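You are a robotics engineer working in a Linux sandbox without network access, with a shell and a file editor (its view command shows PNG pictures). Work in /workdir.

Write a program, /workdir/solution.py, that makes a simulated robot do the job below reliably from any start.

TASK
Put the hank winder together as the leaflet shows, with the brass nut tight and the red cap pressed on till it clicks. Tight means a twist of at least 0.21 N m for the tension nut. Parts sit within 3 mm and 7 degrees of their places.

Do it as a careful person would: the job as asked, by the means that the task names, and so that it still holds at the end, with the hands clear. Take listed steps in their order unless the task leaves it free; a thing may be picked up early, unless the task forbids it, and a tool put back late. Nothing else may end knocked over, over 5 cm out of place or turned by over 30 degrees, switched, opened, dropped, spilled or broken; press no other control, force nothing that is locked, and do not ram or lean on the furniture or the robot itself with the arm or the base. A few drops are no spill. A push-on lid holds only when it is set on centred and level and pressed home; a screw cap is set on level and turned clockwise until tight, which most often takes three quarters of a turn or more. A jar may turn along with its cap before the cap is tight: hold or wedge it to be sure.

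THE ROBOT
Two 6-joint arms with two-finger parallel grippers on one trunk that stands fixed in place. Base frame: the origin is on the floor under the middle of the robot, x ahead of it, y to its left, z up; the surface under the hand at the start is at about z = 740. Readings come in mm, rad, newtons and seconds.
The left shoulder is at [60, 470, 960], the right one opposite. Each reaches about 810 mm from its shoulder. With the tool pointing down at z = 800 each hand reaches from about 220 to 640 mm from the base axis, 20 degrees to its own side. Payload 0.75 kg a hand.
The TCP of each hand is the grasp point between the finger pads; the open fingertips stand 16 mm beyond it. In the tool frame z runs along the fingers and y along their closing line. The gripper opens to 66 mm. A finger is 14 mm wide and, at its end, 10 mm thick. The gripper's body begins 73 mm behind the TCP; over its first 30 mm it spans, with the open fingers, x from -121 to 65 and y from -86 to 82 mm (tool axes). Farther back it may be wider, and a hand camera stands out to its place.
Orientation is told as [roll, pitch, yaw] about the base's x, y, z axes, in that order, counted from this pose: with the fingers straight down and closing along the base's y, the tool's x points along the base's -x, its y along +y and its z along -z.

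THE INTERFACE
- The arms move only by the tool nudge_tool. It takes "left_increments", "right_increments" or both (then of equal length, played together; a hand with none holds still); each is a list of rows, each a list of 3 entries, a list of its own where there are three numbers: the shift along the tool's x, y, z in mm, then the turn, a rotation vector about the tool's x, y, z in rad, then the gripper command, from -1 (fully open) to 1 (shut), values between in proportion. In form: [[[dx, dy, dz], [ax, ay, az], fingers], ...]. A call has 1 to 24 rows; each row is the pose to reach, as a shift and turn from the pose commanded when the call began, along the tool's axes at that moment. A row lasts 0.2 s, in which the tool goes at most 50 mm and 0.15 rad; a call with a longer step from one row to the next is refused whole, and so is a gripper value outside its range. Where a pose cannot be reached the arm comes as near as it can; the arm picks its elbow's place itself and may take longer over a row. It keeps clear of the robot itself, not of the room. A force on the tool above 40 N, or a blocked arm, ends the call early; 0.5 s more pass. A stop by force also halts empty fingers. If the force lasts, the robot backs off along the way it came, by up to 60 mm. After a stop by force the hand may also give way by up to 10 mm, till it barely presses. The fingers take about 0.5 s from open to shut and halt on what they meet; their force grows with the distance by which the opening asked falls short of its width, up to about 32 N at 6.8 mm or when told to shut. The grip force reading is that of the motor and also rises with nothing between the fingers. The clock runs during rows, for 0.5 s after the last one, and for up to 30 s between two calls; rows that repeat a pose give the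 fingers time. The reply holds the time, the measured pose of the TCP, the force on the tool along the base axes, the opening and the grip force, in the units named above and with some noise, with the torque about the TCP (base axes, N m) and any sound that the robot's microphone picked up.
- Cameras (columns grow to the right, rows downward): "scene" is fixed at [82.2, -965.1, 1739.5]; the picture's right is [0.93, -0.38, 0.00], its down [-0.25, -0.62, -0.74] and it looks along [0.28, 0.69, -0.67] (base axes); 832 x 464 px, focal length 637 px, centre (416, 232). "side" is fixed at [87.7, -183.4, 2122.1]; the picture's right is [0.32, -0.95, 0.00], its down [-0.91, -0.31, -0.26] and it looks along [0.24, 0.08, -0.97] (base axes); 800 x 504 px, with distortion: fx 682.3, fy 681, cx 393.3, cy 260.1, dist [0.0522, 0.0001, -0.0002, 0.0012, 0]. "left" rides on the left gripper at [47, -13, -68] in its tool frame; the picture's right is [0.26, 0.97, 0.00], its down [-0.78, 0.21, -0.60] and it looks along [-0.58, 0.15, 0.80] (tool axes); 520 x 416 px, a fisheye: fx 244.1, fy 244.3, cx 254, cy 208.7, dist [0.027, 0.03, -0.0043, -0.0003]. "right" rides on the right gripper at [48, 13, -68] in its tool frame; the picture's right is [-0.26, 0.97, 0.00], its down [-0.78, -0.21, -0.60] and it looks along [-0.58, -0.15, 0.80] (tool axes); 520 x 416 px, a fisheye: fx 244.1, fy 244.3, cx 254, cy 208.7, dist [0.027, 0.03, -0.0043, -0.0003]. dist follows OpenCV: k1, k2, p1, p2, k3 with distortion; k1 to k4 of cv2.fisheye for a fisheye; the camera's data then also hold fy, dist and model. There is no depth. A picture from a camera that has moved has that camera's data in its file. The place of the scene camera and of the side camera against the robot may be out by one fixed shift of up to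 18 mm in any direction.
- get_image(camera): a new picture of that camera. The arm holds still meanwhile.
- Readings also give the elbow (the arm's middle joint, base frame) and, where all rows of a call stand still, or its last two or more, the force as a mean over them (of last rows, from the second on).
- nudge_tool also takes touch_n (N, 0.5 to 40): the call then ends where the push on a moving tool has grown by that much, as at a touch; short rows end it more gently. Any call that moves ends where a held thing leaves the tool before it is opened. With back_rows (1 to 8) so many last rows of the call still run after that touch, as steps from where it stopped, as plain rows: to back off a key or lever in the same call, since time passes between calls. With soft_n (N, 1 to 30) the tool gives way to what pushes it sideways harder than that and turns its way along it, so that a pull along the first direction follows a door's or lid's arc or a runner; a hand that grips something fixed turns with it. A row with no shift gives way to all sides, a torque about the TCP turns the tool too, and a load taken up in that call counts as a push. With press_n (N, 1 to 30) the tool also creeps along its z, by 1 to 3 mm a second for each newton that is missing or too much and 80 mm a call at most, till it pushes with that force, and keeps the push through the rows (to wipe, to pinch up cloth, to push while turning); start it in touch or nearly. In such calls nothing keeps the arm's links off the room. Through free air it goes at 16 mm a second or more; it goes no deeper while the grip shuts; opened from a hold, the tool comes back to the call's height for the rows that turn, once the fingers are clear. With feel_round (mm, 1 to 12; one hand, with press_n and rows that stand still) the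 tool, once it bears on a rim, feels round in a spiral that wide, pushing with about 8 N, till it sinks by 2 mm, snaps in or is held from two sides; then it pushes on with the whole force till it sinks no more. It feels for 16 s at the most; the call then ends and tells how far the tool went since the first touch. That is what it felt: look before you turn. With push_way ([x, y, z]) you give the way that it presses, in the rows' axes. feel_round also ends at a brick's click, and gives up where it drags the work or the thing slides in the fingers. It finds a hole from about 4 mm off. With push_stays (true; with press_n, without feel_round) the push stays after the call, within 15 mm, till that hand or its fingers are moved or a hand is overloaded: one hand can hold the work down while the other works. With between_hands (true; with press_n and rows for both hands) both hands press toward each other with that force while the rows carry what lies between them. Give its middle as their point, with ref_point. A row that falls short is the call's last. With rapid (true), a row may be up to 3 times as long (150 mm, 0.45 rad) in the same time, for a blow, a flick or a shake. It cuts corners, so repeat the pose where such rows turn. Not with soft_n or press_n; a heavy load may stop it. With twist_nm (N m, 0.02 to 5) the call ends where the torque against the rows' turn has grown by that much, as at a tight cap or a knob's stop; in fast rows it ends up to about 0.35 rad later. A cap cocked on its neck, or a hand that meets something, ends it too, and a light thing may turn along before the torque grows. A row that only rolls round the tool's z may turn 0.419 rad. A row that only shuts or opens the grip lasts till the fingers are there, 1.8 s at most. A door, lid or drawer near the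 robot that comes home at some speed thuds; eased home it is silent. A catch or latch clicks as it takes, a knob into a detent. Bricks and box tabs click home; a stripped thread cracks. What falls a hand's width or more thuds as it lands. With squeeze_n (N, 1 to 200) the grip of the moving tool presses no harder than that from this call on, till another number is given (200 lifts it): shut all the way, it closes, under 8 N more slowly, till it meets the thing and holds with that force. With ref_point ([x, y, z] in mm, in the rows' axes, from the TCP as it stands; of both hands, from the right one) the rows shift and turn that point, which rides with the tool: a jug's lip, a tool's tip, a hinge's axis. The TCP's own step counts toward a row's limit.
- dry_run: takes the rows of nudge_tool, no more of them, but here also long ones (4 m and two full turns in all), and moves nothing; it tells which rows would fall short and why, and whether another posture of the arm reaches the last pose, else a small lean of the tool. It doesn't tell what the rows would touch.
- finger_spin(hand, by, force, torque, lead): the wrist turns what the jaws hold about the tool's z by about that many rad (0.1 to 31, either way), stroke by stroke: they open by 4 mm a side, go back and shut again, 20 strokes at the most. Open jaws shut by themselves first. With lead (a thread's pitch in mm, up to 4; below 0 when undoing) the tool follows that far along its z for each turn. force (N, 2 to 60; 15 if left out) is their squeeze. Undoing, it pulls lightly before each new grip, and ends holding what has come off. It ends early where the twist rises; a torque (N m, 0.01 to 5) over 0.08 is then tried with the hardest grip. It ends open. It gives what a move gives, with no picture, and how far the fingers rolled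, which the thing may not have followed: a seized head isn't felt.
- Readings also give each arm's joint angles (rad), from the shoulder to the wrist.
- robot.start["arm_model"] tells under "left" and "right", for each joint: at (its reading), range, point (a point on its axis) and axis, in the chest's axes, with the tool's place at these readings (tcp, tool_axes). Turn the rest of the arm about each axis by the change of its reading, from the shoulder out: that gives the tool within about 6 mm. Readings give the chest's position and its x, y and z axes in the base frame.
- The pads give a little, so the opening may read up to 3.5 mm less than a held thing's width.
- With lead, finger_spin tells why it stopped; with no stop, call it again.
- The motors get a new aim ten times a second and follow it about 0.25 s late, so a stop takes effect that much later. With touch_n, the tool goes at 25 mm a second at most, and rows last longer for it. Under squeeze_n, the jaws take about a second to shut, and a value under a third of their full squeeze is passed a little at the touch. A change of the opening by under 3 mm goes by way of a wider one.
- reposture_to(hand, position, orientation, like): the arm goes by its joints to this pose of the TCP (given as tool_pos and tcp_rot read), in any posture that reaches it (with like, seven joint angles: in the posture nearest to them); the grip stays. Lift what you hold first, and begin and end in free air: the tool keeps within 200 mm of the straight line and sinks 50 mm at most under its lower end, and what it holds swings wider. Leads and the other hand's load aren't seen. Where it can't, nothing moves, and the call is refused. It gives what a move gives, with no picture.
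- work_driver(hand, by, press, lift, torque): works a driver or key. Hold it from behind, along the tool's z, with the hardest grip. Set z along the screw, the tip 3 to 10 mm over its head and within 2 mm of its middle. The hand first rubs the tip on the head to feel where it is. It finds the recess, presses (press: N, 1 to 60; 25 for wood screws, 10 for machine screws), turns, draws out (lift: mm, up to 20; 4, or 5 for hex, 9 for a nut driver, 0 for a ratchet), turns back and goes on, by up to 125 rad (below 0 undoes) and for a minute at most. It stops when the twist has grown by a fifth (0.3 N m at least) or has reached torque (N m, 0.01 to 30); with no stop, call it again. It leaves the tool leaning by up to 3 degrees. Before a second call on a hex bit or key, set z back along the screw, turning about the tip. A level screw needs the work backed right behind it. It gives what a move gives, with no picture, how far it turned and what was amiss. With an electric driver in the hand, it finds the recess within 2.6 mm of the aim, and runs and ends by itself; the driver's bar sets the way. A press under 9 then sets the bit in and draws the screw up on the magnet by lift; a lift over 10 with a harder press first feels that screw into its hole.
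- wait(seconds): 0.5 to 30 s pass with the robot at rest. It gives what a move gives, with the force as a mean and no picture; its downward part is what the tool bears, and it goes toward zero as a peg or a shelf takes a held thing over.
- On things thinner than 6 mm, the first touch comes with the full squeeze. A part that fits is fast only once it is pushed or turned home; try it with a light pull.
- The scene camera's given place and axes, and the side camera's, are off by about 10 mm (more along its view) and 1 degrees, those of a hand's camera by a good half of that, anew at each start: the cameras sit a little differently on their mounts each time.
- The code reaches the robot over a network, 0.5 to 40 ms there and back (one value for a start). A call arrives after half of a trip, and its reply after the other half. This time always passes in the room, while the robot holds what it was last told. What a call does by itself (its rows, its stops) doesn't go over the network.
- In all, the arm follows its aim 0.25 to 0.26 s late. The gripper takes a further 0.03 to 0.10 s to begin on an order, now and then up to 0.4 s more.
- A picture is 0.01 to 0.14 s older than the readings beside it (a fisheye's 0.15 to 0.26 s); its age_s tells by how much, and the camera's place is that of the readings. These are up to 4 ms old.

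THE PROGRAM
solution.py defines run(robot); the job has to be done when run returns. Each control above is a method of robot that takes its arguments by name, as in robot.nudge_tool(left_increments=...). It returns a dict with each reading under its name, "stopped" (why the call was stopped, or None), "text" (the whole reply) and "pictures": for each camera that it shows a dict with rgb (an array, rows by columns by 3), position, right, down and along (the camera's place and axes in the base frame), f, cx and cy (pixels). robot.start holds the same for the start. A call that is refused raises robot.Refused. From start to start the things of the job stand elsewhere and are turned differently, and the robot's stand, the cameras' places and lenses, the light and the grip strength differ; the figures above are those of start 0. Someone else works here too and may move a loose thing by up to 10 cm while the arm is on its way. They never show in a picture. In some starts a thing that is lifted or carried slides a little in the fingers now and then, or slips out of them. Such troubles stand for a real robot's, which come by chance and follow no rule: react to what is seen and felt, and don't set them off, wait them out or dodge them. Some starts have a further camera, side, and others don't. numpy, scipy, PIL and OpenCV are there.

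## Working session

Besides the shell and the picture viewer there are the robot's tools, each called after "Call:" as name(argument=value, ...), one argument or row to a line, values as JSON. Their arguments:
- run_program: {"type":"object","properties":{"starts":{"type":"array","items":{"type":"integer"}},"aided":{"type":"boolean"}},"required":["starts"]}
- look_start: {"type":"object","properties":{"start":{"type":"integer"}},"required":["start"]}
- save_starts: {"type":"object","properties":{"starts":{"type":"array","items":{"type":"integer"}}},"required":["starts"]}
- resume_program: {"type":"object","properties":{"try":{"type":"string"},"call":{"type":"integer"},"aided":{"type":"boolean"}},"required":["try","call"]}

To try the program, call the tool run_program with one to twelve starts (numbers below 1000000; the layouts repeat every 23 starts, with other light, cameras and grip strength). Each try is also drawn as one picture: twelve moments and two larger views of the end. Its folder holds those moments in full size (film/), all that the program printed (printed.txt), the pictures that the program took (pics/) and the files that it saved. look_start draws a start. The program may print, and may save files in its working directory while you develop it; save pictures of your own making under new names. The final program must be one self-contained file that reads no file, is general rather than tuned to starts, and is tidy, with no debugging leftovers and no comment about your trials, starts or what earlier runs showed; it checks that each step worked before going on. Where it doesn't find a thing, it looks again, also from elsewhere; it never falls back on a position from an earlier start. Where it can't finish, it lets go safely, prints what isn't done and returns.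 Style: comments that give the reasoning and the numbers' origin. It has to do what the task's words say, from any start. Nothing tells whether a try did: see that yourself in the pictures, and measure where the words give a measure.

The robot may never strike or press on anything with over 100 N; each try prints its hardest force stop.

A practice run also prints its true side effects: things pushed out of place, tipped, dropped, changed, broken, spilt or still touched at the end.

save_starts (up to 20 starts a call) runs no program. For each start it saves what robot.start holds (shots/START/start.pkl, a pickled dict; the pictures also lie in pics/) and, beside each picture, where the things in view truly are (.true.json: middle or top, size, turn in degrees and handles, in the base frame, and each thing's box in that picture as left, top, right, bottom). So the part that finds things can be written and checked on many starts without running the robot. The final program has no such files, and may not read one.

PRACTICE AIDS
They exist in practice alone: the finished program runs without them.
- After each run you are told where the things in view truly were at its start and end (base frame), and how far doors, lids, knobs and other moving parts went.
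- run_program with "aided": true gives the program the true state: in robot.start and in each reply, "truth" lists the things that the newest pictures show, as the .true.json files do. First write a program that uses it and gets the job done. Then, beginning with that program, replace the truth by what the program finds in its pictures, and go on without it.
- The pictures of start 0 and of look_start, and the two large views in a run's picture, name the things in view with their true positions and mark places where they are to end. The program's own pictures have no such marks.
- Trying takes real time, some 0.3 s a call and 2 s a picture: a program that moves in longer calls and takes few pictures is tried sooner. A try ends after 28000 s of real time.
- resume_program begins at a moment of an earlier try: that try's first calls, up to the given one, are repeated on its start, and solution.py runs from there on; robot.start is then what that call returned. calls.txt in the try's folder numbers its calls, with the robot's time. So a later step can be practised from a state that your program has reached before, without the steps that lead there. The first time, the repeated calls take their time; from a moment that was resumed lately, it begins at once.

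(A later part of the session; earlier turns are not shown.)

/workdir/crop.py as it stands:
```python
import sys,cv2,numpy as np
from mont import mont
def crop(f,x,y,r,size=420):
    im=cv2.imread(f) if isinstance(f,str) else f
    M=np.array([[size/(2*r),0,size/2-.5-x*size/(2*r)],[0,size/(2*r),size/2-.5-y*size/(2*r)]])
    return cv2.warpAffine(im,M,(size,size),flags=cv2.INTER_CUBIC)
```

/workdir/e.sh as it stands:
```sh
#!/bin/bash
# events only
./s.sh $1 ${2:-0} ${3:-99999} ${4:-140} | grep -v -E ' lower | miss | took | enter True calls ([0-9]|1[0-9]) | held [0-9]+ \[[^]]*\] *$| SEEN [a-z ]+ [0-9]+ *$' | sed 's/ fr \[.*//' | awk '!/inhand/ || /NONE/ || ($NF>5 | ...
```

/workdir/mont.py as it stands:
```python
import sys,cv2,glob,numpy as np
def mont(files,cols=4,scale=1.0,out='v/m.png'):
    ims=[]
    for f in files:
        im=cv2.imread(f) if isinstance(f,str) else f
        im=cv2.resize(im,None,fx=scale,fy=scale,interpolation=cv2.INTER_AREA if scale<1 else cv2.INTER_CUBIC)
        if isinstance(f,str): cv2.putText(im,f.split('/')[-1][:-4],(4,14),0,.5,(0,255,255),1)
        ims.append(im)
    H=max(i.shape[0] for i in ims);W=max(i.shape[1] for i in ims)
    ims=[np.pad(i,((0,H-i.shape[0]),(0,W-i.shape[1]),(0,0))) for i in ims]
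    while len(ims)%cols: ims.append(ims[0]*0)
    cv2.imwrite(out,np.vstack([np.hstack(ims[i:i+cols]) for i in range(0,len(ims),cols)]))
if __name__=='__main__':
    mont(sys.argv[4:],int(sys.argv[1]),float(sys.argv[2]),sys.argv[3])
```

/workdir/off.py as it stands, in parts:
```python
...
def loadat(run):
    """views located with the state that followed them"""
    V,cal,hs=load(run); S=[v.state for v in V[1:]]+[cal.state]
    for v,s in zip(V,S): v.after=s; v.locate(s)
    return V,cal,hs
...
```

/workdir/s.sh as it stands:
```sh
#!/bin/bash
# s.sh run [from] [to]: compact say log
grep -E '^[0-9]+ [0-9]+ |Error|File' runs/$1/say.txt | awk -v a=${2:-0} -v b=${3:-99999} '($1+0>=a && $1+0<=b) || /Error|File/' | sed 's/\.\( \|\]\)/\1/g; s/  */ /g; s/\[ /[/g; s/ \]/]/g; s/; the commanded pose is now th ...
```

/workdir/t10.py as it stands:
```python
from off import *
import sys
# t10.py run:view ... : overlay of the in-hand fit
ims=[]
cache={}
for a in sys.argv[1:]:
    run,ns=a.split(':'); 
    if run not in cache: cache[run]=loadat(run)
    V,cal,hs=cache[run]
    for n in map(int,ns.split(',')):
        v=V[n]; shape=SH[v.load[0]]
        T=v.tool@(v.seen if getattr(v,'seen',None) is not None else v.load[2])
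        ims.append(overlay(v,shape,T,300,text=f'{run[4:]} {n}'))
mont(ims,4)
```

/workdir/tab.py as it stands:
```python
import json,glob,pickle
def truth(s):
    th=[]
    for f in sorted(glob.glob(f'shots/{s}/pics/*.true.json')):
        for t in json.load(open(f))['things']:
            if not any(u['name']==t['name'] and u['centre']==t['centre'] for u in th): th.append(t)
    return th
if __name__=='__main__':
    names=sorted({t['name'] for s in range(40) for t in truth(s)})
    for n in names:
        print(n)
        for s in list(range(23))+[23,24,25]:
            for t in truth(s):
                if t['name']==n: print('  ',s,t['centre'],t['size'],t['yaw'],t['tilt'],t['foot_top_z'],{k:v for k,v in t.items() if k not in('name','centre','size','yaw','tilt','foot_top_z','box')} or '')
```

```bash
cd /workdir; cat src/c_parts.py
```

```text
# ------------------------------------------------------------------------------------------------ the parts
# A part's own frame has its origin under its middle and z upward, as it stands in the finished winder.

SMOOTH, CREASE, HOLE = range(3)
BORE = 4.3  # radius of the holes

# Ranges of ln R/G, ln G/B and ln brightness.
CORK = ((0.31, 0.55), (0.30, 0.60), (-0.9, 0.3))
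YARN = ((-1.6, -0.45), (-0.05, 0.35), (-1.8, 0.3))
BLACK = ((-0.1, 0.2), (-0.2, 0.1), (-2.0, -0.5))
PALE = ((0.0, 0.14), (-0.07, 0.08), (-0.15, 1.2))
BRASS = ((0.12, 0.55), (0.65, 2.0), (-1.2, 0.7))
BLUE = ((-0.9, -0.25), (-1.1, -0.4), (-1.2, 0.5))
BROWN = ((0.36, 0.70), (0.15, 0.50), (-1.3, 0.1))
RED = ((0.7, 2.0), (-0.15, 0.3), (-1.3, 0.4))


def likeness(colours, ranges):
    """1 within the colour ranges, fading to 0 outside them."""
    low, high = np.array(ranges, np.float32).T
    beyond = (colours - np.clip(colours, low, high)) / np.float32([0.05, 0.07, 0.15])
    return np.exp(-0.5 * dot(beyond, beyond))


def paleness(colours):
    """Steel and white plastic are brighter than the table, or at least a little warmer."""
    return likeness(colours, PALE) * np.clip(2 * colours[..., 2] + 9 * colours[..., 0] - 0.25, 0, 1)


class Shape:
    """What a part looks like: points along its edges, points on its faces, and its paint."""

    def __init__(self, name, height, paints, reversible, mirror=False):
        self.name, self.height, self.paints, self.reversible, self.mirror = name, height, paints, reversible, mirror
        self.middle = Z * height / 2
        self.edges = np.zeros((0, 16))  # point, tangent, the normals of the two faces that meet, way out, kind
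        self.faces = np.zeros((0, 6))  # point, normal
        self.solid = None  # points all over it, closely set
        self.discs = []  # (z, radius) of cross sections that can hide the part's own edges
        self.ring = np.zeros((0, 3))  # the line guide's white ring; it tells which end is up
        self.round = False

    def add_edge(self, points, tangents, first, second, kind, out=None):
        columns = np.broadcast_arrays(points, tangents, first, second, first + second if out is None else out)
        self.edges = np.vstack([self.edges, np.c_[np.hstack(columns), np.full(len(columns[0]), kind)]])

    def add_face(self, points, normals):
        self.faces = np.vstack([self.faces, np.hstack(np.broadcast_arrays(points, normals))])

    def add_hole(self, centre, normal):
        radial = spokes(14)
        self.add_edge(centre + BORE * radial, np.cross(Z, radial), normal, normal, HOLE, -radial)
        return self

    def turned(self, *profile):
        """A solid of revolution, from (radius, z) corners that run from the bottom's middle to the top's."""
        self.round, self.profile = True, np.array(profile, float)
        self.radius = self.profile[:, 0].max()
        steps = np.diff(self.profile, axis=0)
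        normals = unit(steps[:, ::-1] * (1, -1))
        for i, (start, step, (outward, upward)) in enumerate(zip(self.profile, steps, normals)):
            if i and np.linalg.det(steps[i - 1:i + 1]) > 0:
                radial = spokes(int(1.6 * start[0]) + 10)
                self.add_edge(start[0] * radial + start[1] * Z, np.cross(Z, radial),
                              normals[i - 1, 0] * radial + normals[i - 1, 1] * Z, outward * radial + upward * Z, CREASE)
                self.discs.append(start[::-1])
            for r, z in start + np.outer(spaced(norm(step)), step):
                radial = spokes(int(r) + 3)
                self.add_face(r * radial + z * Z, outward * radial + upward * Z)
                if abs(step[1]) > 3:  # as on a prism of 32 faces, whose edges show only in its outline
                    radial, before, after = (spokes(32, phase) for phase in (0, -0.5, 0.5))
                    self.add_edge(r * radial + z * Z, unit(step[0] * radial + step[1] * Z),
                                  outward * before + upward * Z, outward * after + upward * Z, SMOOTH)
        self.solid = np.vstack([r * spokes(int(4 * r) + 4) + z * Z for start, step in zip(self.profile, steps)
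                                for r, z in start + np.outer(np.linspace(0, 1, int(norm(step) / 1.5) + 2), step)])
        for (r, z), normal in ((profile[0], -Z), (profile[-1], Z)):
            if r > 0:
                self.add_hole(z * Z, normal)
        return self

    def boxed(self, *size):
        self.half = np.array(size) / 2
        self.radius = norm(self.half[:2])
        centre, axes = Z * self.half[2], np.eye(3)
        self.solid = block(-self.half, self.half, 1.5) + centre
        for k in range(3):
            along, u, v = np.roll(axes, -k, 0)
            spread = [(2 * spaced(2 * dot(self.half, axis), gap) - 1) for axis, gap in ((along, 4.5), (u, 5), (v, 5))]
            for a, b in grid((1, -1), (1, -1)):
                self.add_edge(centre + self.half * (np.outer(spread[0], along) + a * u + b * v), along, a * u, b * v, CREASE)
            for a in (1, -1):
                self.add_face(centre + self.half * (grid(*spread[1:]) @ [u, v] + a * along), a * along)
        return self

    def ringed(self, z, radius):
        self.ring = spokes(12)[:, (0, 2, 1)] * radius + z * Z
        self.solid = np.vstack([self.solid, spokes(32)[:, (0, 2, 1)] * (radius + 1) + z * Z])
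        return self

    def likeness(self, colours):
        return np.max([likeness(colours, ranges) for ranges in self.paints], 0)

    def shows_paint(self, sight, normals):
        """Polished steel is pale only where it mirrors the ceiling; elsewhere it takes on any colour around it."""
        return 2 * dot(sight, normals) * normals[..., 2] - sight[..., 2] > (0.2 if self.mirror else -2)

    def unhidden(self, points, eyes):
        """Which of the part's points no cross section of its own hides from the eyes; all in its frame."""
        shown = np.ones(points.shape[:-1], bool)
        sight = eyes - points
        for z, radius in self.discs:
            share = (z - points[..., 2]) / (sight[..., 2] + 1e-9)
            shown &= (share < 1e-3) | (norm((points + share[..., None] * sight)[..., :2]) > radius)
        return shown


def spokes(count, phase=0.0):
    return about(Z, (np.arange(count) + phase) * 2 * np.pi / count)[:, :3, 0]


def spaced(length, gap=4.0):
    count = max(1, round(length / gap))
    return (np.arange(count) + 0.5) / count


WASHER = Shape("cork washer", 12, [CORK], True).turned((BORE, 0), (21, 0), (21, 12), (BORE, 12))
SPOOL = Shape("spool", 40, [YARN, BLACK], True).turned((BORE, 0), (27.7, 0), (27.7, 40), (BORE, 40))
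CONE = Shape("cone", 16, [PALE], False).turned((BORE, 0), (18, 0), (18, 9), (10, 16), (BORE, 16))
NUT = Shape("nut", 19, [BRASS], False).turned((BORE, 0), (7.6, 0), (7.6, 6), (15.8, 6), (15.8, 18.7), (BORE, 18.7))
GUIDE = Shape("line guide", 52, [BRASS], False).boxed(18, 12, 52).ringed(59, 6)
BUSH = Shape("bush", 28, [PALE], True, mirror=True).turned((BORE, 0), (13, 0), (13, 28), (BORE, 28))
ARM = Shape("winding arm", 16, [BLUE], True).boxed(160, 28, 16)
CAP = Shape("red cap", 19, [RED], False).turned((BORE, 0), (10.8, 0), (10.8, 15.3), (7.7, 18.8), (0, 18.8))
PEG = Shape("peg", 67, [BROWN], False).turned((0, 0), (4.6, 0), (4.6, 14.3), (7.8, 14.3), (7.8, 55), (10.3, 57.6),
                                              (10.3, 63.5), (6, 67), (0, 67))
PIN_LENGTH = 14.0
PEG_HOLE = 65.0  # from the arm's middle hole
for hole_x in (-PEG_HOLE, 0, PEG_HOLE):
    ARM.add_hole(hole_x * X, -Z).add_hole(hole_x * X + ARM.height * Z, Z)


def spins(shape):
    """The turns about its axis that leave a part as it was."""
    return about(Z, np.arange(0, 360, 10 if shape.round else 180) * DEG)


def flipped(shape, T):
    return T @ at(shape.height * Z) @ about(Y, np.pi)


def aligned(shape, T, like):
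    """The pose T, turned as the part's symmetry allows to be nearest to another."""
    if shape.reversible and dot(axis_of(T), axis_of(like)) < 0:
        T = flipped(shape, T)
    if shape.round:
        return frame(like[:3, 0], axis_of(T), place_of(T))
    return T if dot(T[:3, 0], like[:3, 0]) > 0 else T @ about(Z, np.pi)


# ------------------------------------------------------------------------------------------------ fitting a part

class Trace:
    """The edges that a shape would show in one picture, for each of many poses, and what the picture has there."""

    STEP = 0.75  # px between the samples across an edge

    def __init__(self, shape, poses, view, reach):
        """reach: how far to search to either side of an edge, in mm."""
        edges = shape.edges
        eyes = apply(inv(poses), view.eye[None])[:, 0]
        first, second = (eyes @ edges[:, k:k + 3].T > dot(edges[:, :3], edges[:, k:k + 3]) for k in (6, 9))
        outline = first != second
        owner, index = np.nonzero(outline | first & (edges[:, 15] != SMOOTH))
        shown = shape.unhidden(edges[index, :3], eyes[owner])
        owner, index = owner[shown], index[shown]
        point, tangent, face_a, face_b, out = np.moveaxis(rotate(poses[owner], edges[index, :15].reshape(-1, 5, 3)), 1, 0)
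        point = point + place_of(poses)[owner]
        sight = unit(view.eye - point)
        normal = np.cross(sight, tangent)
        length = norm(normal)  # an edge seen end-on counts for little
        normal = unit(normal) * np.sign(dot(normal, out))[:, None]
        uv = view.project(point)
        across = view.project(point + normal) - uv
        scale = norm(across) + 1e-6
        count = int(np.clip(reach * np.median(scale) / self.STEP, 1, 16)) + 4 if len(uv) else 5
        step = self.STEP * max(1.0, reach * np.median(scale) / self.STEP / 16) if len(uv) else 1
        across *= (step / scale)[:, None]
        rgb = view.rgb(uv[:, None] + across[:, None] * np.arange(-count, count + 1)[:, None])
        colours = colour_of(rgb)

        # An edge is a step in colour with the part's paint behind it; a hole's rim is a step into the dark.
        change = (colours[:, 2:] - colours[:, :-2])[:, 2:-2] * np.float32([1.5, 1.2, 1])
        strength = norm(change)
        hole, outline = (edges[index, 15] == HOLE)[:, None], outline[owner, index][:, None]
        strength = np.where(hole, strength * (change[..., 2] < 0), strength)
        paint = shape.likeness(colours)
        painted = shape.shows_paint(sight, np.where(first[owner, index][:, None], face_a, face_b))[:, None]
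        if shape.mirror:
            painted |= ~outline & shape.shows_paint(sight, face_b)[:, None]
        behind = np.where(outline | hole, paint[:, :-6], np.maximum(paint[:, :-6], paint[:, 6:]))
        support = strength / (strength + 0.08) * np.where(painted, behind, 0.7)
        support *= np.where(outline & painted, 1 - 0.4 * paint[:, 6:], 1)
        offsets = np.arange(3 - count, count - 2)
        best = (support * np.exp(-0.5 * (offsets / (count - 3.0)) ** 2)).argmax(1)
        rows = np.arange(len(uv))
        self.support = support[rows, best]
        # Its place is taken from the plain values: in logarithms a blurred edge seems to lie toward its dark side.
        best, fraction = peak(norm(rgb[:, 2:] - rgb[:, :-2]), best + 2)
        self.miss = (best - 2 + fraction + offsets[0]) * step / scale  # mm along the normal
        self.owner, self.scale, self.weight = owner, scale, length * view.shows(point)
        self.firm = (outline | hole)[:, 0] & painted[:, 0]  # edges that are sure to show; a crease may not
        middles = apply(poses, shape.middle[None])[:, 0]
        self.slopes = np.hstack([normal, np.cross(point - middles[owner], normal)])


def paint_score(shape, poses, view):
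    """For each pose, how many of the visible face points have the part's colour, less those that do not."""
    faces = shape.faces[::max(1, len(shape.faces) // 150)]
    points, normals = apply(poses, faces[:, :3]), rotate(poses, faces[:, 3:])
    sight = unit(view.eye - points)
    weight = np.maximum(dot(sight, normals), 0) * view.shows(points) * shape.shows_paint(sight, normals)
    paint = shape.likeness(view.colour(view.project(points)))
    score = (weight * (paint - 0.7)).sum(1) * len(shape.faces) / len(faces)
    if len(shape.ring):
        uv = view.project(apply(poses, shape.ring))
        score += 2 * (view.clear(uv) * paleness(view.colour(uv))).sum(1)
    return score


class Fit:
    """The best of many guessed poses, each moved until the shape's edges lie on those in the pictures.

    give: how far the guesses may be off, as (shift along x, y, z, turn about x, y, z) in the given axes.
    """

    def __init__(self, shape, views, guesses, reaches=(7, 5, 3, 2, 1.2), give=(20, 20, 20, 0.6, 0.6, 0.6), axes=np.eye(4)):
        axes = np.kron(np.eye(2), axes[:3, :3])
        stiffness = axes @ np.diag(np.array(give) ** -2.0) @ axes.T
        poses, moved = guesses, np.zeros((len(guesses), 6))
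        for reach in (*reaches, None):
            traces = [Trace(shape, poses, view, reach or 1.0) for view in views]
            owner, miss, support, weight, firm, slopes, scale = (
                np.concatenate([getattr(trace, name) for trace in traces])
                for name in ("owner", "miss", "support", "weight", "firm", "slopes", "scale"))
            belongs = (owner == np.arange(len(poses))[:, None]).astype(np.float32)
            tolerance = np.hypot(0.3 * (reach or 1.0), 0.6 / scale)
            step, left = np.zeros((len(poses), 6)), miss
            for _ in range(3 if reach else 0):
                weighted = slopes * (weight * support ** 2 * np.where(firm, 1, 0.4) / (tolerance ** 2 + left ** 2))[:, None]
                normal = (belongs @ (weighted[:, :, None] * slopes[:, None]).reshape(-1, 36)).reshape(-1, 6, 6)
                pull = belongs @ (weighted * miss[:, None]) - moved @ stiffness
                step = np.linalg.solve(normal + stiffness + np.diag([0.01] * 3 + [10] * 3), pull[..., None])[..., 0]
                left = miss - dot(slopes, step[owner])
            middles = apply(poses, shape.middle[None])[:, 0]
            poses, moved = at(middles + step[:, :3]) @ pose(step[:, 3:]) @ at(-middles) @ poses, moved + step
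            hit = support * np.exp(-0.25 * (left / tolerance) ** 2)
            scores = belongs @ (weight * np.where(firm, hit - 0.25, 0.6 * (hit - 0.15)))
            scores += 0.4 * sum(paint_score(shape, poses, view) for view in views)
            if reach:
                keep = np.argsort(-scores)[:max(3, len(poses) // 2)]
                poses, moved = poses[keep], moved[keep]
        best = scores.argmax()
        self.pose, self.score = poses[best], scores[best]
        mine = weight * firm * (owner == best)
        self.edges = mine.sum()  # how much of it was in view
        self.quality = (mine * hit).sum() / (self.edges + 1)  # about 0.6 for a true fit, under 0.25 for a false one
        self.good = self.quality > 0.28 and self.score > 0


def directions(count):
    """Unit vectors spread evenly over the sphere, from straight up to straight down."""
    z = np.linspace(1, -1, count)
    return about(Z, 2.4 * np.arange(count))[:, :3, 0] * np.sqrt(1 - z ** 2)[:, None] + np.outer(z, Z)


def resting_poses(shape, spot):
    """Guesses at how a part may lie with its middle over spot, which is on the surface under it."""
    if shape.round:
        axes = directions(70)[:40 if shape.reversible else None]
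        poses = frame(np.array([0.6, 0.8, 0.01]), axes, 0 * Z)
    else:
        sides = [about(X, 0), about(X, 90 * DEG)]
        sides += [about(Y, 15 * DEG), about(Y, -15 * DEG)] if shape is ARM else [about(Y, 90 * DEG)]
        poses = np.concatenate([about(Z, np.arange(0, 180 if shape is ARM else 360, 12) * DEG) @ side for side in sides])
    poses = poses @ at(-shape.middle)
    return at(spot - np.outer(apply(poses, shape.edges[:, :3])[..., 2].min(1), Z)) @ poses
```

```bash
cd /workdir; python t10.py 016_start0:68,69,70,75,76 ; cp v/m.png v/m1.png; python - <<'E'
from off import *
V,cal,hs=loadat('016_start0')
mont([V[n].raw[...,::-1].copy() for n in (67,75,77,78,79,80)],3)
E
```

```text
(no output)
```

View /workdir/v/m1.png

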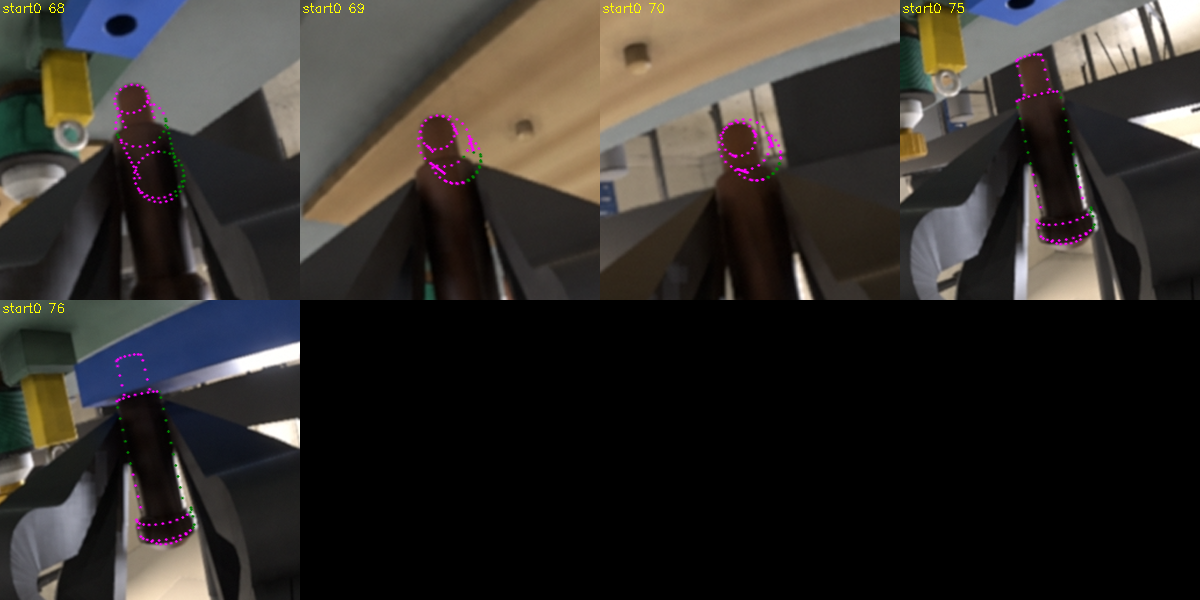

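View /workdir/v/m.png

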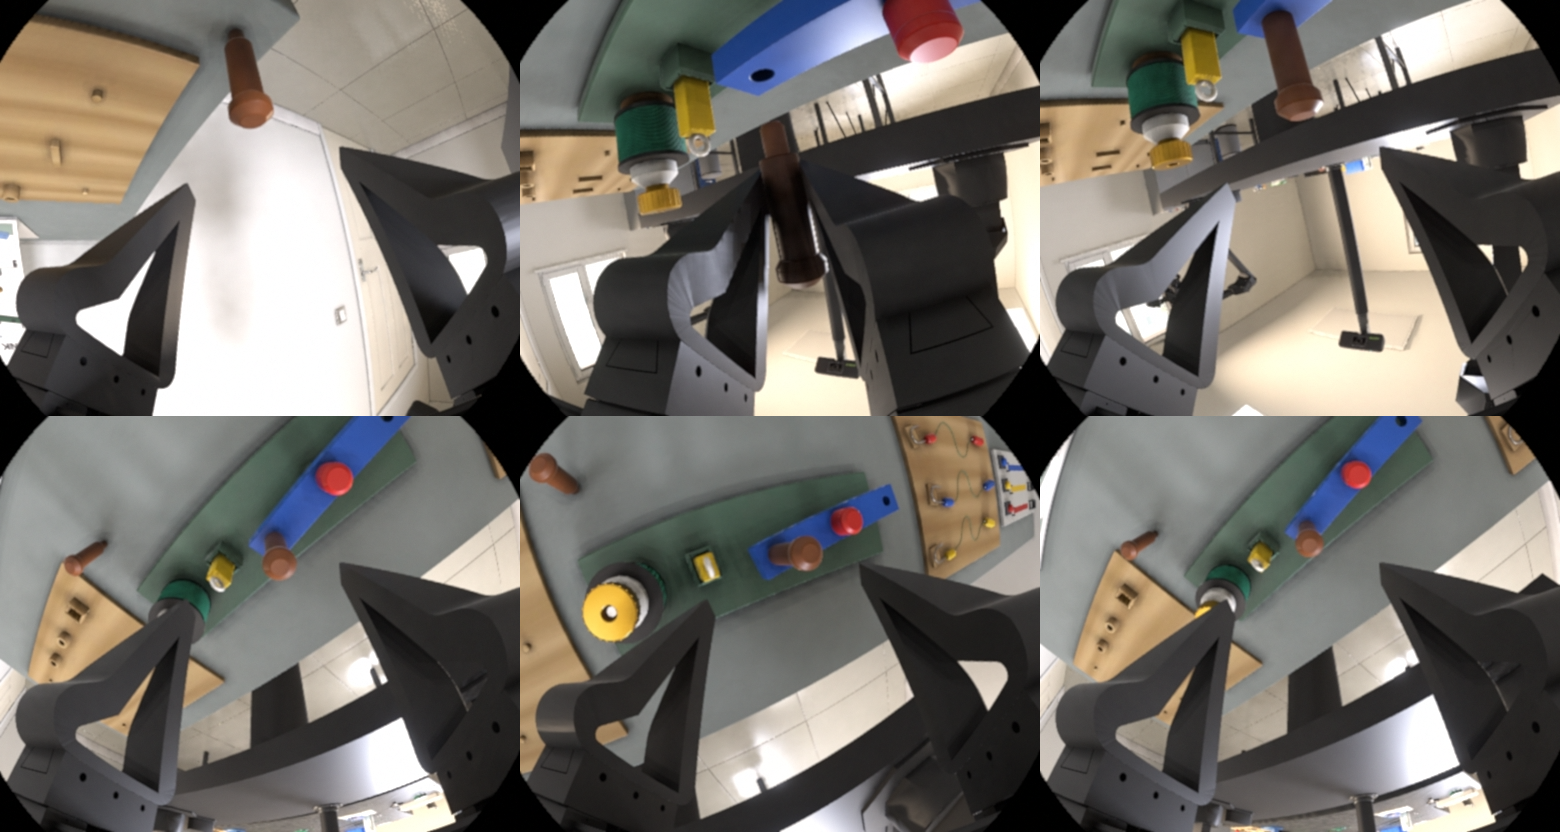

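```bash
cd /workdir; ./e.sh 016_start3 | head -70; echo; ./e.sh 016_start13 | head -80
```

```text
3 6 plates [485.3 137.9 -0 460.7 -223.7 -0]
60 170 survey 19 leaflet [701.8 -173.5 740] missing []
65 203 MOVE 19 cork washer [321.1 -4.5 746.2] tilt 0 r lean -0 z 6 cost 0.5 final
100 256 MOVE 23 spool [481.3 99.5 769.3] tilt 0 r lean -40 z 20 cost 1.2 final
109 269 PRINT The spool: the fingers are held up.
111 272 MOVE 24 spool [481.1 99.5 769.4] tilt 0 r lean -40 z 20 cost 1.2 final
140 318 held 26 [0.4 -1.2 39.4] DOUBT
143 322 inhand 27 [-0.1 -0.1 11.1] tilt 7.1 
145 325 inhand 28 [-0.2 -0 7.9] tilt -7.0 
168 362 NOT SEEN spool 30 +5
168 362 PRINT The spool: it is not seen in its place.
222 502 search 54 ['spool [405 -36.6 767.4] tilt 14']
226 517 MOVE 54 spool [405.3 -36.2 767.2] tilt 14 r lean -0 z 20 cost 0.0 final
267 581 MOVE 58 cone [625.6 53.9 757.3] tilt 0 l lean -40 z 8 cost 5.0 relay tilt 8
295 629 MOVE 61 cone [362.1 -127 748] tilt 0 r lean -0 z 6 cost 0.0 final
328 679 MOVE 65 nut [533 178.1 758.7] tilt 0 l lean -0 z 11 cost 2.0 relay tilt 0
354 724 MOVE 68 nut [361.7 -8 758.5] tilt 0 r lean -0 z 11 cost 0.0 final
432 870 ! r 8 : the torque grew by the amount asked
457 892 screw True [3, 8, 3, 7, 6, 11, 11, 'T', 10, 20, 24, 27, 22, 29, 30, 26, 27, 27, 30, 30, 34, 31, 33, 31, 35, 34, 35, 44, True]
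461 907 MOVE 74 line guide [577.4 22.5 774.9] tilt 0 l lean -50 z 38 cost 4.2 relay tilt 0
489 960 MOVE 77 line guide [355.3 -145.7 766] tilt 0 r lean -0 z 30 cost 0.0 final
526 1017 MOVE 81 bush [316.9 160.8 752.8] tilt 93 l lean -60 z 23 cost 6.3 relay tilt 8
538 1042 inhand 82 NONE
540 1044 inhand 83 NONE
542 1047 inhand 84 NONE
544 1049 inhand 85 NONE
561 1081 MOVE 87 bush [362.9 -1.1 763.2] tilt 0 r lean -0 z 13 cost 0.0 final
597 1141 MOVE 91 winding arm [463.4 242.5 764.7] tilt 6 l lean -20 z 7 cost 2.5 relay tilt 0
623 1193 MOVE 94 winding arm [352.9 -95 748.1] tilt 0 r lean -0 z 7 cost 0.1 final
651 1230 arm 0.0 [0 0.3 -0]
653 1237 MOVE 98 red cap [356.8 66 758.8] tilt 0 r lean -15 z 8 cost 0.1 final
663 1255 base 99 True [-1.3 0.2 0]
663 1255 inhand 99 [1.8 0.1 -1.6] tilt -9.3 
665 1257 base 100 True [1.2 0.2 0.1]
685 1278 ! r heard: snap
686 1279 press 8 True [0.2 0.2 2.4]
692 1288 MOVE 102 peg [620.1 -52.5 773.9] tilt 0 r lean -40 z 23 cost 1.2 final
707 1318 inhand 103 NONE
707 1318 arm 0.2 [0.2 0.2 -0]
709 1321 inhand 104 [-4.4 0.2 18.4] tilt -56.6 
709 1321 arm 0.3 [0.3 0.1 -0.1]
712 1332 arm -0.0 [-0.1 0.2 0]
726 1347 ! r heard: thud
733 1360 NOT SEEN peg 107 +4
733 1360 PRINT The peg: it is not seen in its place.
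737 1370 search 112 ['peg [673.7 -180.2 764.7] tilt 133']
740 1386 PRINT The peg: no way to take hold of it at [686 -170 750].
745 1399 search 115 ['peg [687.3 -168.9 749.4] tilt 87']
745 1399 PRINT The peg: no way to take hold of it at [687 -169 749].
750 1409 search 117 ['peg [686.7 -168.9 749.7] tilt 86']
750 1409 PRINT The peg: no way to take hold of it at [687 -169 750].
754 1418 search 119 ['peg [686 -169.1 750.3] tilt 87']
754 1418 PRINT The peg: no way to take hold of it at [686 -169 750].
758 1428 search 121 ['peg [687.1 -169.6 749.3] tilt 89']
758 1428 PRINT The peg: no way to take hold of it at [687 -170 749].
762 1435 search 123 ['peg [687.1 -169.5 749.7] tilt 89']
762 1435 PRINT The peg: no way to take hold of it at [687 -170 750].
766 1442 search 125 ['peg [687.5 -170.4 747.3] tilt 90']
766 1442 PRINT The peg: no way to take hold of it at [687 -170 747].
770 1448 search 127 ['peg [686.8 -168.9 749.5] tilt 85']
770 1448 PRINT The peg: no way to take hold of it at [687 -169 749].
774 1455 search 129 ['peg [686.6 -168.6 750] tilt 84']
774 1455 PRINT The peg: no way to take hold of it at [687 -169 750].
778 1462 search 131 ['peg [687 -169.8 749.1] tilt 88']
778 1462 PRINT The peg: no way to take hold of it at [687 -170 749].
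782 1469 search 133 ['peg [686.3 -167.8 749.6] tilt 86']
782 1469 PRINT The peg: no way to take hold of it at [686 -168 750].
782 1469 PRINT Not done: the peg could not be put on Not on the winder: peg, peg.
784 1480 PRINT pics 133 cpu 154 mem 217 fitted 8

3 5 plates [472.7 81.6 0 473.4 -277.6 0]
101 290 search 36 ['peg [648 137.2 768.5] tilt 81']
101 290 survey 36 leaflet [689.1 -183.9 740] missing []
104 305 MOVE 36 cork washer [472.1 255.6 755.3] tilt 0 l lean -5 z 6 cost 2.6 relay tilt 0
131 350 MOVE 39 cork washer [400.9 -4.5 755] tilt 0 r lean -5 z 6 cost 0.5 final
168 408 MOVE 43 spool [584.4 241.1 769.3] tilt 0 l lean -15 z 20 cost 2.1 relay tilt 0
195 455 MOVE 46 spool [419.5 -36.5 771.9] tilt 2 r lean -0 z 20 cost 0.0 final
231 505 MOVE 50 cone [367.4 86.2 757.3] tilt 0 r lean -20 z 8 cost 0.8 final
263 550 MOVE 54 nut [348.6 -42.2 758.6] tilt 0 r lean -0 z 11 cost 0.0 final
358 723 ! r 7 : the torque grew by the amount asked
372 736 screw True [11, 5, 5, 9, -6, 8, 2, 11, 15, 'T', 13, 28, 39, 41, 28, 30, 45, 43, 34, True]
375 745 MOVE 60 line guide [559.7 -33.3 775] tilt 0 r lean -40 z 30 cost 1.6 final
388 769 inhand 61 [-1.1 -0.4 9.7] tilt 12.9 
412 798 enter True calls 22
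417 802 held 63 [4 -0.1 8.3] DOUBT
451 866 search 69 ['bush [311.6 158.2 754.2] tilt 93']
451 866 PRINT The bush: not where it was: bush.
460 891 MOVE 71 bush [312.1 157.9 752.7] tilt 89 r lean -55 z 18 cost 3.8 final
474 928 inhand 72 NONE
476 930 inhand 73 NONE
478 932 inhand 74 NONE
480 935 inhand 75 NONE
544 1002 enter False calls 64
547 1005 inhand 76 NONE
549 1008 inhand 77 NONE
551 1010 inhand 78 NONE
553 1013 inhand 79 NONE
626 1090 enter True calls 73
642 1118 MOVE 82 winding arm [488.7 84.2 762.9] tilt 27 r lean -45 z 11 cost 3.7 final
652 1140 base 83 False [0 -0 -0]
652 1140 inhand 83 NONE
660 1163 plates [470 92.8 -0 459.6 -328 -0]
664 1179 base 87 False [-0 -0 -0]
664 1179 inhand 87 NONE
666 1182 base 88 False [-0 -0 -0]
666 1182 inhand 88 NONE
668 1186 base 89 False [0 -0 -0]
668 1186 inhand 89 NONE
687 1208 base 90 True [-2.1 0 0.6]
687 1208 held 90 [0.9 6.8 0] DOUBT
690 1212 inhand 91 [-1.3 -0.1 4] tilt -30.1 
717 1252 NOT SEEN winding arm 93 +4
717 1252 PRINT The winding arm: it is not seen in its place.
764 1348 search 117 ['winding arm NONE']
764 1348 PRINT The winding arm: it is not to be found.
816 1475 search 138 ['winding arm NONE']
816 1475 PRINT The winding arm: it is not to be found.
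865 1577 search 159 ['winding arm NONE']
865 1577 PRINT The winding arm: it is not to be found.
918 1712 search 180 ['winding arm NONE']
918 1712 PRINT The winding arm: it is not to be found.
925 1734 search 182 ['winding arm [457 -396.3 784.1] tilt 10']
928 1746 MOVE 182 winding arm [457 -396.1 783.6] tilt 10 r lean -0 z 11 cost 0.6 final
953 1780 held 184 [1.9 5.8 2.5] DOUBT
956 1784 inhand 185 [-1.1 -0.1 -1.2] tilt 28.8 
958 1789 base 186 False [0 0 0]
987 1820 enter True calls 29
1001 1843 NOT SEEN winding arm 187 +4
1001 1843 PRINT The winding arm: it is not seen in its place.
1005 1850 search 192 ['winding arm [457.1 -388 788] tilt 31']
1009 1864 MOVE 192 winding arm [456.9 -387.9 787.7] tilt 31 r lean 5 z 7 cost 0.3 final
1070 1938 enter True calls 48
1077 1946 held 194 [0.8 2.6 -0] DOUBT
1080 1951 inhand 195 [0.2 -0.3 1.6] tilt -29.9 
1116 1996 enter True calls 33
1119 1999 Traceback (most recent call last):
 File "solution.py", line 2146, in run
 File "solution.py", line 2068, in run
 File "solution.py", line 2052, in assemble
 File "solution.py", line 2004, in install
 File "solution.py", line 1973, in fit_on
 File "solution.py", line 1870, in insert
 File "solution.py", line 958, in steer
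 File "solution.py", line 909, in play
 File "solution.py", line 861, in send
 File "solution.py", line 2104, in call
 if o['time']>LIMIT: raise SystemError('time limit')
SystemError: time limit
1119 1999 PRINT CRASH
1119 1999 PRINT pics 197 cpu 189 mem 246 fitted 6
```

```bash
cd /workdir; python t10.py 016_start3:25,26,27,28,29,82,103,104,105,106 016_start13:61,63,72,80,83,87,90,91,92,184 ; cat mont.py crop.py
```

```text
import sys,cv2,glob,numpy as np
def mont(files,cols=4,scale=1.0,out='v/m.png'):
    ims=[]
    for f in files:
        im=cv2.imread(f) if isinstance(f,str) else f
        im=cv2.resize(im,None,fx=scale,fy=scale,interpolation=cv2.INTER_AREA if scale<1 else cv2.INTER_CUBIC)
        if isinstance(f,str): cv2.putText(im,f.split('/')[-1][:-4],(4,14),0,.5,(0,255,255),1)
        ims.append(im)
    H=max(i.shape[0] for i in ims);W=max(i.shape[1] for i in ims)
    ims=[np.pad(i,((0,H-i.shape[0]),(0,W-i.shape[1]),(0,0))) for i in ims]
    while len(ims)%cols: ims.append(ims[0]*0)
    cv2.imwrite(out,np.vstack([np.hstack(ims[i:i+cols]) for i in range(0,len(ims),cols)]))
if __name__=='__main__':
    mont(sys.argv[4:],int(sys.argv[1]),float(sys.argv[2]),sys.argv[3])
import sys,cv2,numpy as np
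from mont import mont
def crop(f,x,y,r,size=420):
    im=cv2.imread(f) if isinstance(f,str) else f
    M=np.array([[size/(2*r),0,size/2-.5-x*size/(2*r)],[0,size/(2*r),size/2-.5-y*size/(2*r)]])
    return cv2.warpAffine(im,M,(size,size),flags=cv2.INTER_CUBIC)
```

View /workdir/v/m.png

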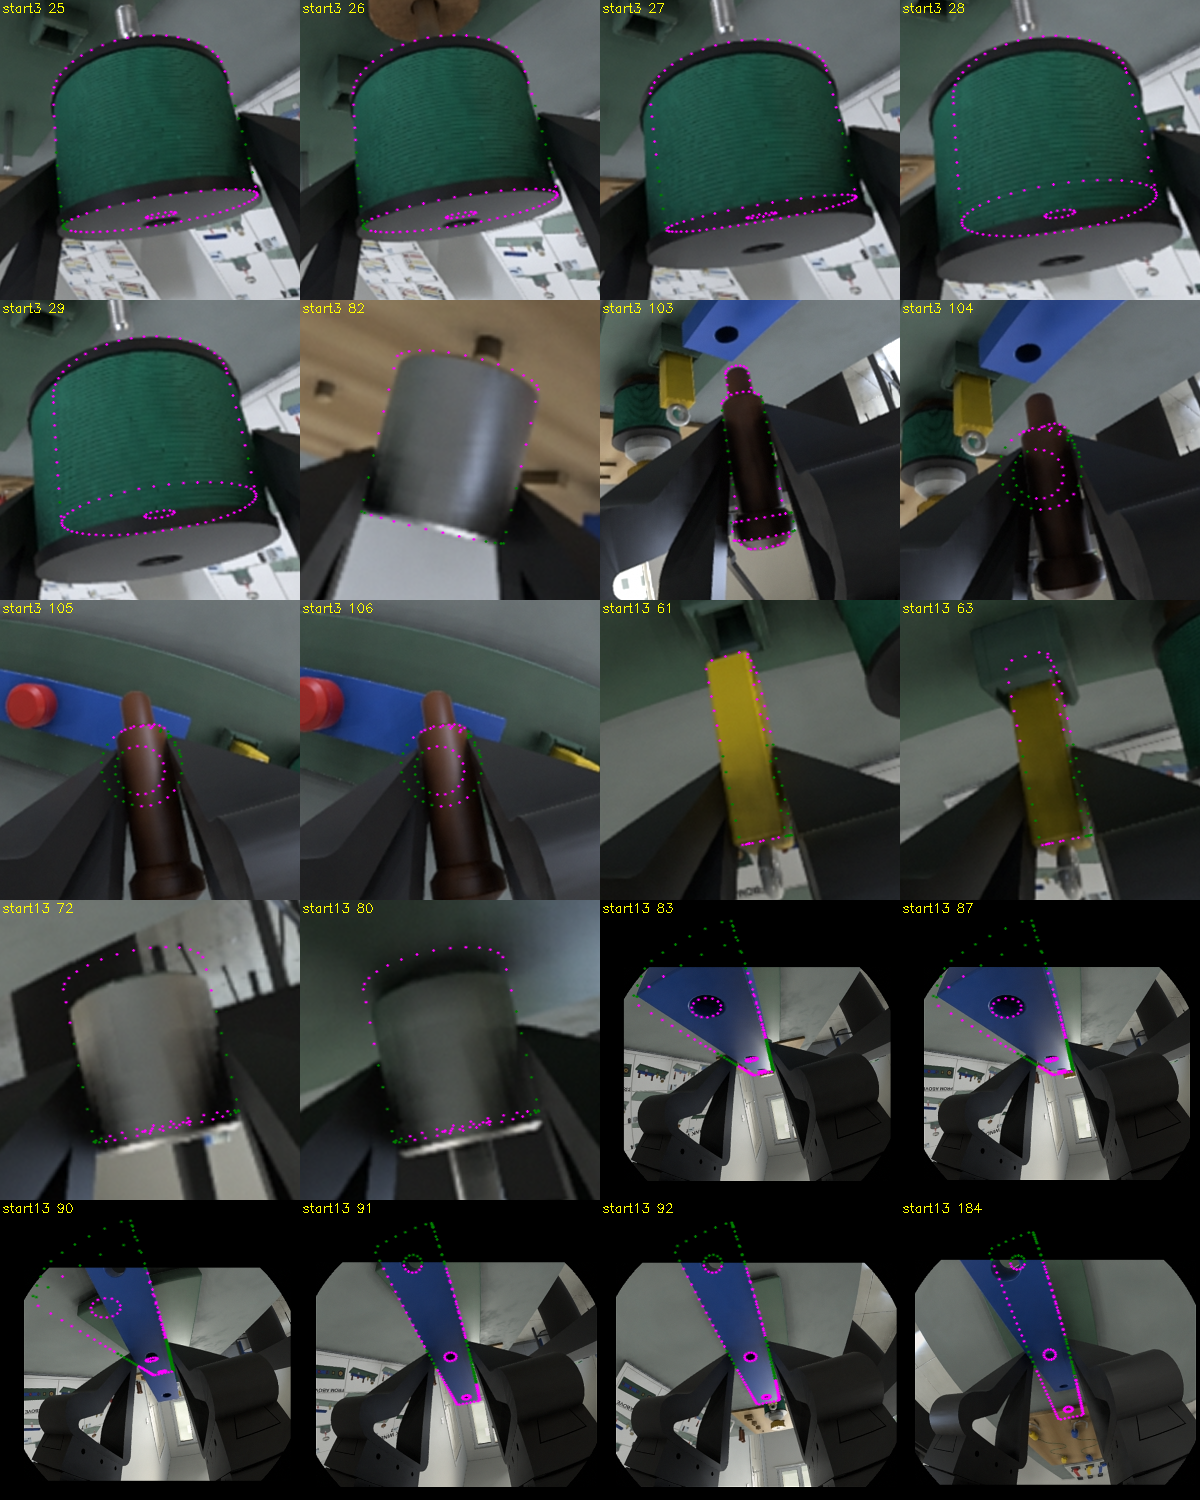

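```bash
cd /workdir; sed -n 1,175p src/b_camera.py
```

```text
# ------------------------------------------------------------------------------------------------ pictures
# A colour is (ln R/G, ln G/B, ln brightness), all against the table's, so neither the light nor a camera's cast
# or exposure changes it.

TABLE_COLOUR, WOOD, GREEN = np.array([[0, 0, 0], [0.22, 0.30, 0.0], [-0.20, 0.13, -0.42]])


def colour_of(rgb):
    logs = np.log(np.maximum(rgb, 0.02))
    return np.stack([logs[..., 0] - logs[..., 1], logs[..., 1] - logs[..., 2],
                     np.log(np.maximum(rgb.mean(-1), 0.02))], -1)


def rgb_of(colour):
    rgb = np.exp([colour[0], 0, -colour[1]])
    return rgb / rgb.mean()


def sample(image, uv):
    """The image at pixel positions of any shape, interpolated."""
    count = uv.size // 2
    rows = np.resize(uv.astype(np.float32), (count // 1024 + 1, 1024, 2))  # cv2.remap takes no very long rows
    values = cv2.remap(image, rows, None, cv2.INTER_LINEAR, borderMode=cv2.BORDER_REPLICATE)
    return values.reshape((-1,) + image.shape[2:])[:count].reshape(uv.shape[:-1] + image.shape[2:])


class View:
    """One hand camera picture, with the joint angles and the opening it was taken at."""

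    LENS_RIM = 268  # px from the centre; the fisheye's picture is black beyond

    def __init__(self, hand, picture):
        self.hand, self.q, self.width, self.raw = hand, hand.q, hand.width, picture["rgb"]
        self.focal = np.array([picture["f"], picture["fy"]])
        self.centre = np.array([picture["cx"], picture["cy"]])
        self.dist = np.r_[picture["dist"][::-1], 1]
        camera = frame(np.asarray(picture["right"]), picture["along"], picture["position"])
        self.read_mount = inv(forward(hand.side, self.q)) @ camera
        self.white = np.full(3, 110.0)
        self.edges = {}
        self.locate()

    def locate(self, state=None):
        """Set the camera's pose on the tool and in the room from the calibration."""
        error = (self.hand.calibration.state if state is None else state)[self.hand.slots]
        self.mount = pose(error[12:], place_of(self.read_mount) + error[9:12]) @ at(-place_of(self.read_mount))
        self.mount = self.mount @ self.read_mount
        self.links = at(error[6:9]) @ np.array(np.broadcast_arrays(*chain(self.hand.side, self.q + error[:6])))
        self.tool = self.links[-1]
        self.camera = self.tool @ self.mount
        self.eye = place_of(self.camera)
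        self.mask = None

    def project(self, points):
        local = (points - self.eye) @ self.camera[:3, :3]
        radius = np.hypot(local[..., 0], local[..., 1]) + 1e-9
        theta = np.arctan2(radius, local[..., 2])
        return local[..., :2] * (theta * np.polyval(self.dist, theta ** 2) / radius)[..., None] * self.focal + self.centre

    def rays(self, uv):
        xy = (uv - self.centre) / self.focal
        radius = theta = norm(xy) + 1e-9
        for _ in range(5):
            theta = radius / np.polyval(self.dist, theta ** 2)
        local = np.concatenate([xy * (np.sin(theta) / radius)[..., None], np.cos(theta)[..., None]], -1)
        return rotate(self.camera, local)

    def inside(self, uv):
        size = np.array(self.raw.shape[1::-1])
        return np.all((uv > 3) & (uv < size - 4), -1) & (norm(uv - self.centre) < self.LENS_RIM)

    def clear(self, uv):
        """Which pixels are in the picture and not behind the fingers."""
        if self.mask is None:
            self.mask = np.zeros(self.raw.shape[:2], np.uint8)
            for side in (1, -1):
                rings = self.project(apply(self.tool, finger(side, self.width).reshape(-1, 3))).reshape(-1, 8, 2)
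                for pair in zip(rings, rings[1:]):
                    cv2.fillConvexPoly(self.mask, cv2.convexHull(np.vstack(pair).round().astype(np.int32)), 255)
            self.mask[-40:] = 255  # the gripper's rail
            self.mask = cv2.dilate(self.mask, np.ones((7, 7), np.uint8))
        return self.inside(uv) & (sample(self.mask, uv) == 0)

    def shows(self, points):
        """Which points are in the picture, not behind the fingers and not down in a cup or a socket."""
        shown = self.clear(self.project(points))
        for plate in (BOARD, BASE):
            hollows = apply(plate.pose(self.hand.calibration.state), plate.hollows[:, :3])
            for (x, y, top), radius in zip(hollows, plate.hollows[:, 3]):
                shown &= (points[..., 2] > top) | (np.hypot(points[..., 0] - x, points[..., 1] - y) > radius)
        return shown

    def rgb(self, uv):
        return (sample(self.raw, uv) + np.float32(1)) / self.white.astype(np.float32)

    def colour(self, uv):
        return colour_of(self.rgb(uv))

    def normals(self, points, tangents):
        """Pixel positions of edge points and the edges' normals there, to the right of the tangents."""
        uv = self.project(points)
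        along = unit(self.project(points + 0.5 * tangents) - uv)
        return uv, np.stack([-along[..., 1], along[..., 0]], -1)

    def gradients(self, points, uv, normals):
        """Pixels that each point moves along its normal for each mm that it moves along x, y and z."""
        return np.stack([dot(self.project(points + 0.1 * axis) - uv, normals) / 0.1 for axis in (X, Y, Z)], -1)

    def profiles(self, uv, normals, offsets, breadth=1):
        """RGB across edges, averaged over a few pixels along them against the grain."""
        across = uv[..., None, :] + normals[..., None, :] * offsets[:, None]
        along = np.stack([-normals[..., 1], normals[..., 0]], -1)[..., None, :]
        return sum(self.rgb(across + k * along) for k in range(-breadth, breadth + 1)) / (2 * breadth + 1)

    def balance(self):
        """Take the table as white. A camera's cast is constant, its exposure is not."""
        uv = grid(np.arange(4, self.raw.shape[1], 4), np.arange(4, self.raw.shape[0], 4))
        rays = self.rays(uv)
        spot = self.eye + rays * ((TABLE - self.eye[2]) / np.minimum(rays[:, 2:], -1e-3))
        # Only the middle of the table, in front of both arms, is sure to be neither floor nor wall.
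        uv = uv[self.clear(uv) & (abs(spot[:, 0] - 465) < 175) & (abs(spot[:, 1] + 130) < 350)]
        rgb = sum(sample(self.raw, uv + step) + 1.0 for step in grid((-1, 1), (-1, 1))) / 4
        rgb = rgb[rgb.mean(-1) > 30]
        casts = self.hand.casts
        guess = np.median(casts, 0) if casts else rgb_of((-0.08, 0))  # the table is a slightly cold grey
        grey = (abs(colour_of(rgb / guess)[:, :2]).max(-1) < (0.1 if casts else 0.17)) & (rgb.mean(-1) < 190)
        if grey.sum() > 500:
            casts.append(np.median(rgb[grey] / rgb[grey].mean(-1, keepdims=True), 0))
        cast = np.median(casts, 0) if casts else guess
        colours = colour_of(rgb / cast)
        levels = np.concatenate([colours[norm(colours[:, :2] - c[:2]) < 0.09, 2] - c[2]
                                 for c in (TABLE_COLOUR, WOOD, GREEN)])
        self.white = cast * (np.exp(np.median(levels)) if len(levels) > 50 else 110)


# ------------------------------------------------------------------------------------------------ calibration
# The readings are a few mm and degrees off. Per arm, 15 numbers explain that to about 0.2 mm: six joint offsets,
# a shift of the arm's foot and the camera's pose on its mount. They are fitted together with the places (x, y, yaw)
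# of the board and the base to the outlines of these two plates in all pictures.

class Plate:
    """A flat box whose outline is its bottom edge on the side near the camera and its top edge on the far side."""

    def __init__(self, slot, size, bottom, top, colour, hollows):
        """hollows: x, y, height of the rim and radius of whatever a part's foot may be hidden in."""
        self.slots, self.half, self.hollows = slice(slot, slot + 3), np.array(size) / 2, np.array(hollows, float)
        self.bottom, self.top, self.colour = bottom, top, colour

    def pose(self, state):
        x, y, yaw = state[self.slots]
        return pose(yaw * Z, (x, y, 0))

    def outline(self, eye):
        """Points and tangents in the plate's frame, and which of them are bottom edges."""
        rows = []
        for axis, sign in ((0, 1), (0, -1), (1, 1), (1, -1)):
            out = sign * (X, Y)[axis]
            tangent, near = np.cross(Z, out), dot(eye, out) > self.half[axis]
            middle = out * self.half[axis] + Z * (self.bottom if near else self.top)
            reach = self.half[1 - axis] - 5
            rows += [np.r_[middle + s * tangent, tangent, near] for s in np.arange(-reach, reach + 1, 6)]
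        rows = np.array(rows)
        return rows[:, :3], rows[:, 3:6], rows[:, 6] > 0

    def find_edges(self, view, state, reach):
        """Where this plate's colour gives way to the table's, within reach (px) of where it is expected."""
        T = self.pose(state)
        points, tangents, near = self.outline(apply(inv(T), view.eye))
        uv, normals = view.normals(apply(T, points), rotate(T, tangents))
        seen = view.clear(uv)
        if seen.sum() < 5:
            return None
        points, near, uv, normals = points[seen], near[seen], uv[seen], normals[seen]
        offsets = np.arange(-reach - 5, reach + 5.1, 0.5)
        rgb = view.profiles(uv, normals, offsets, 2).astype(np.float32)
```

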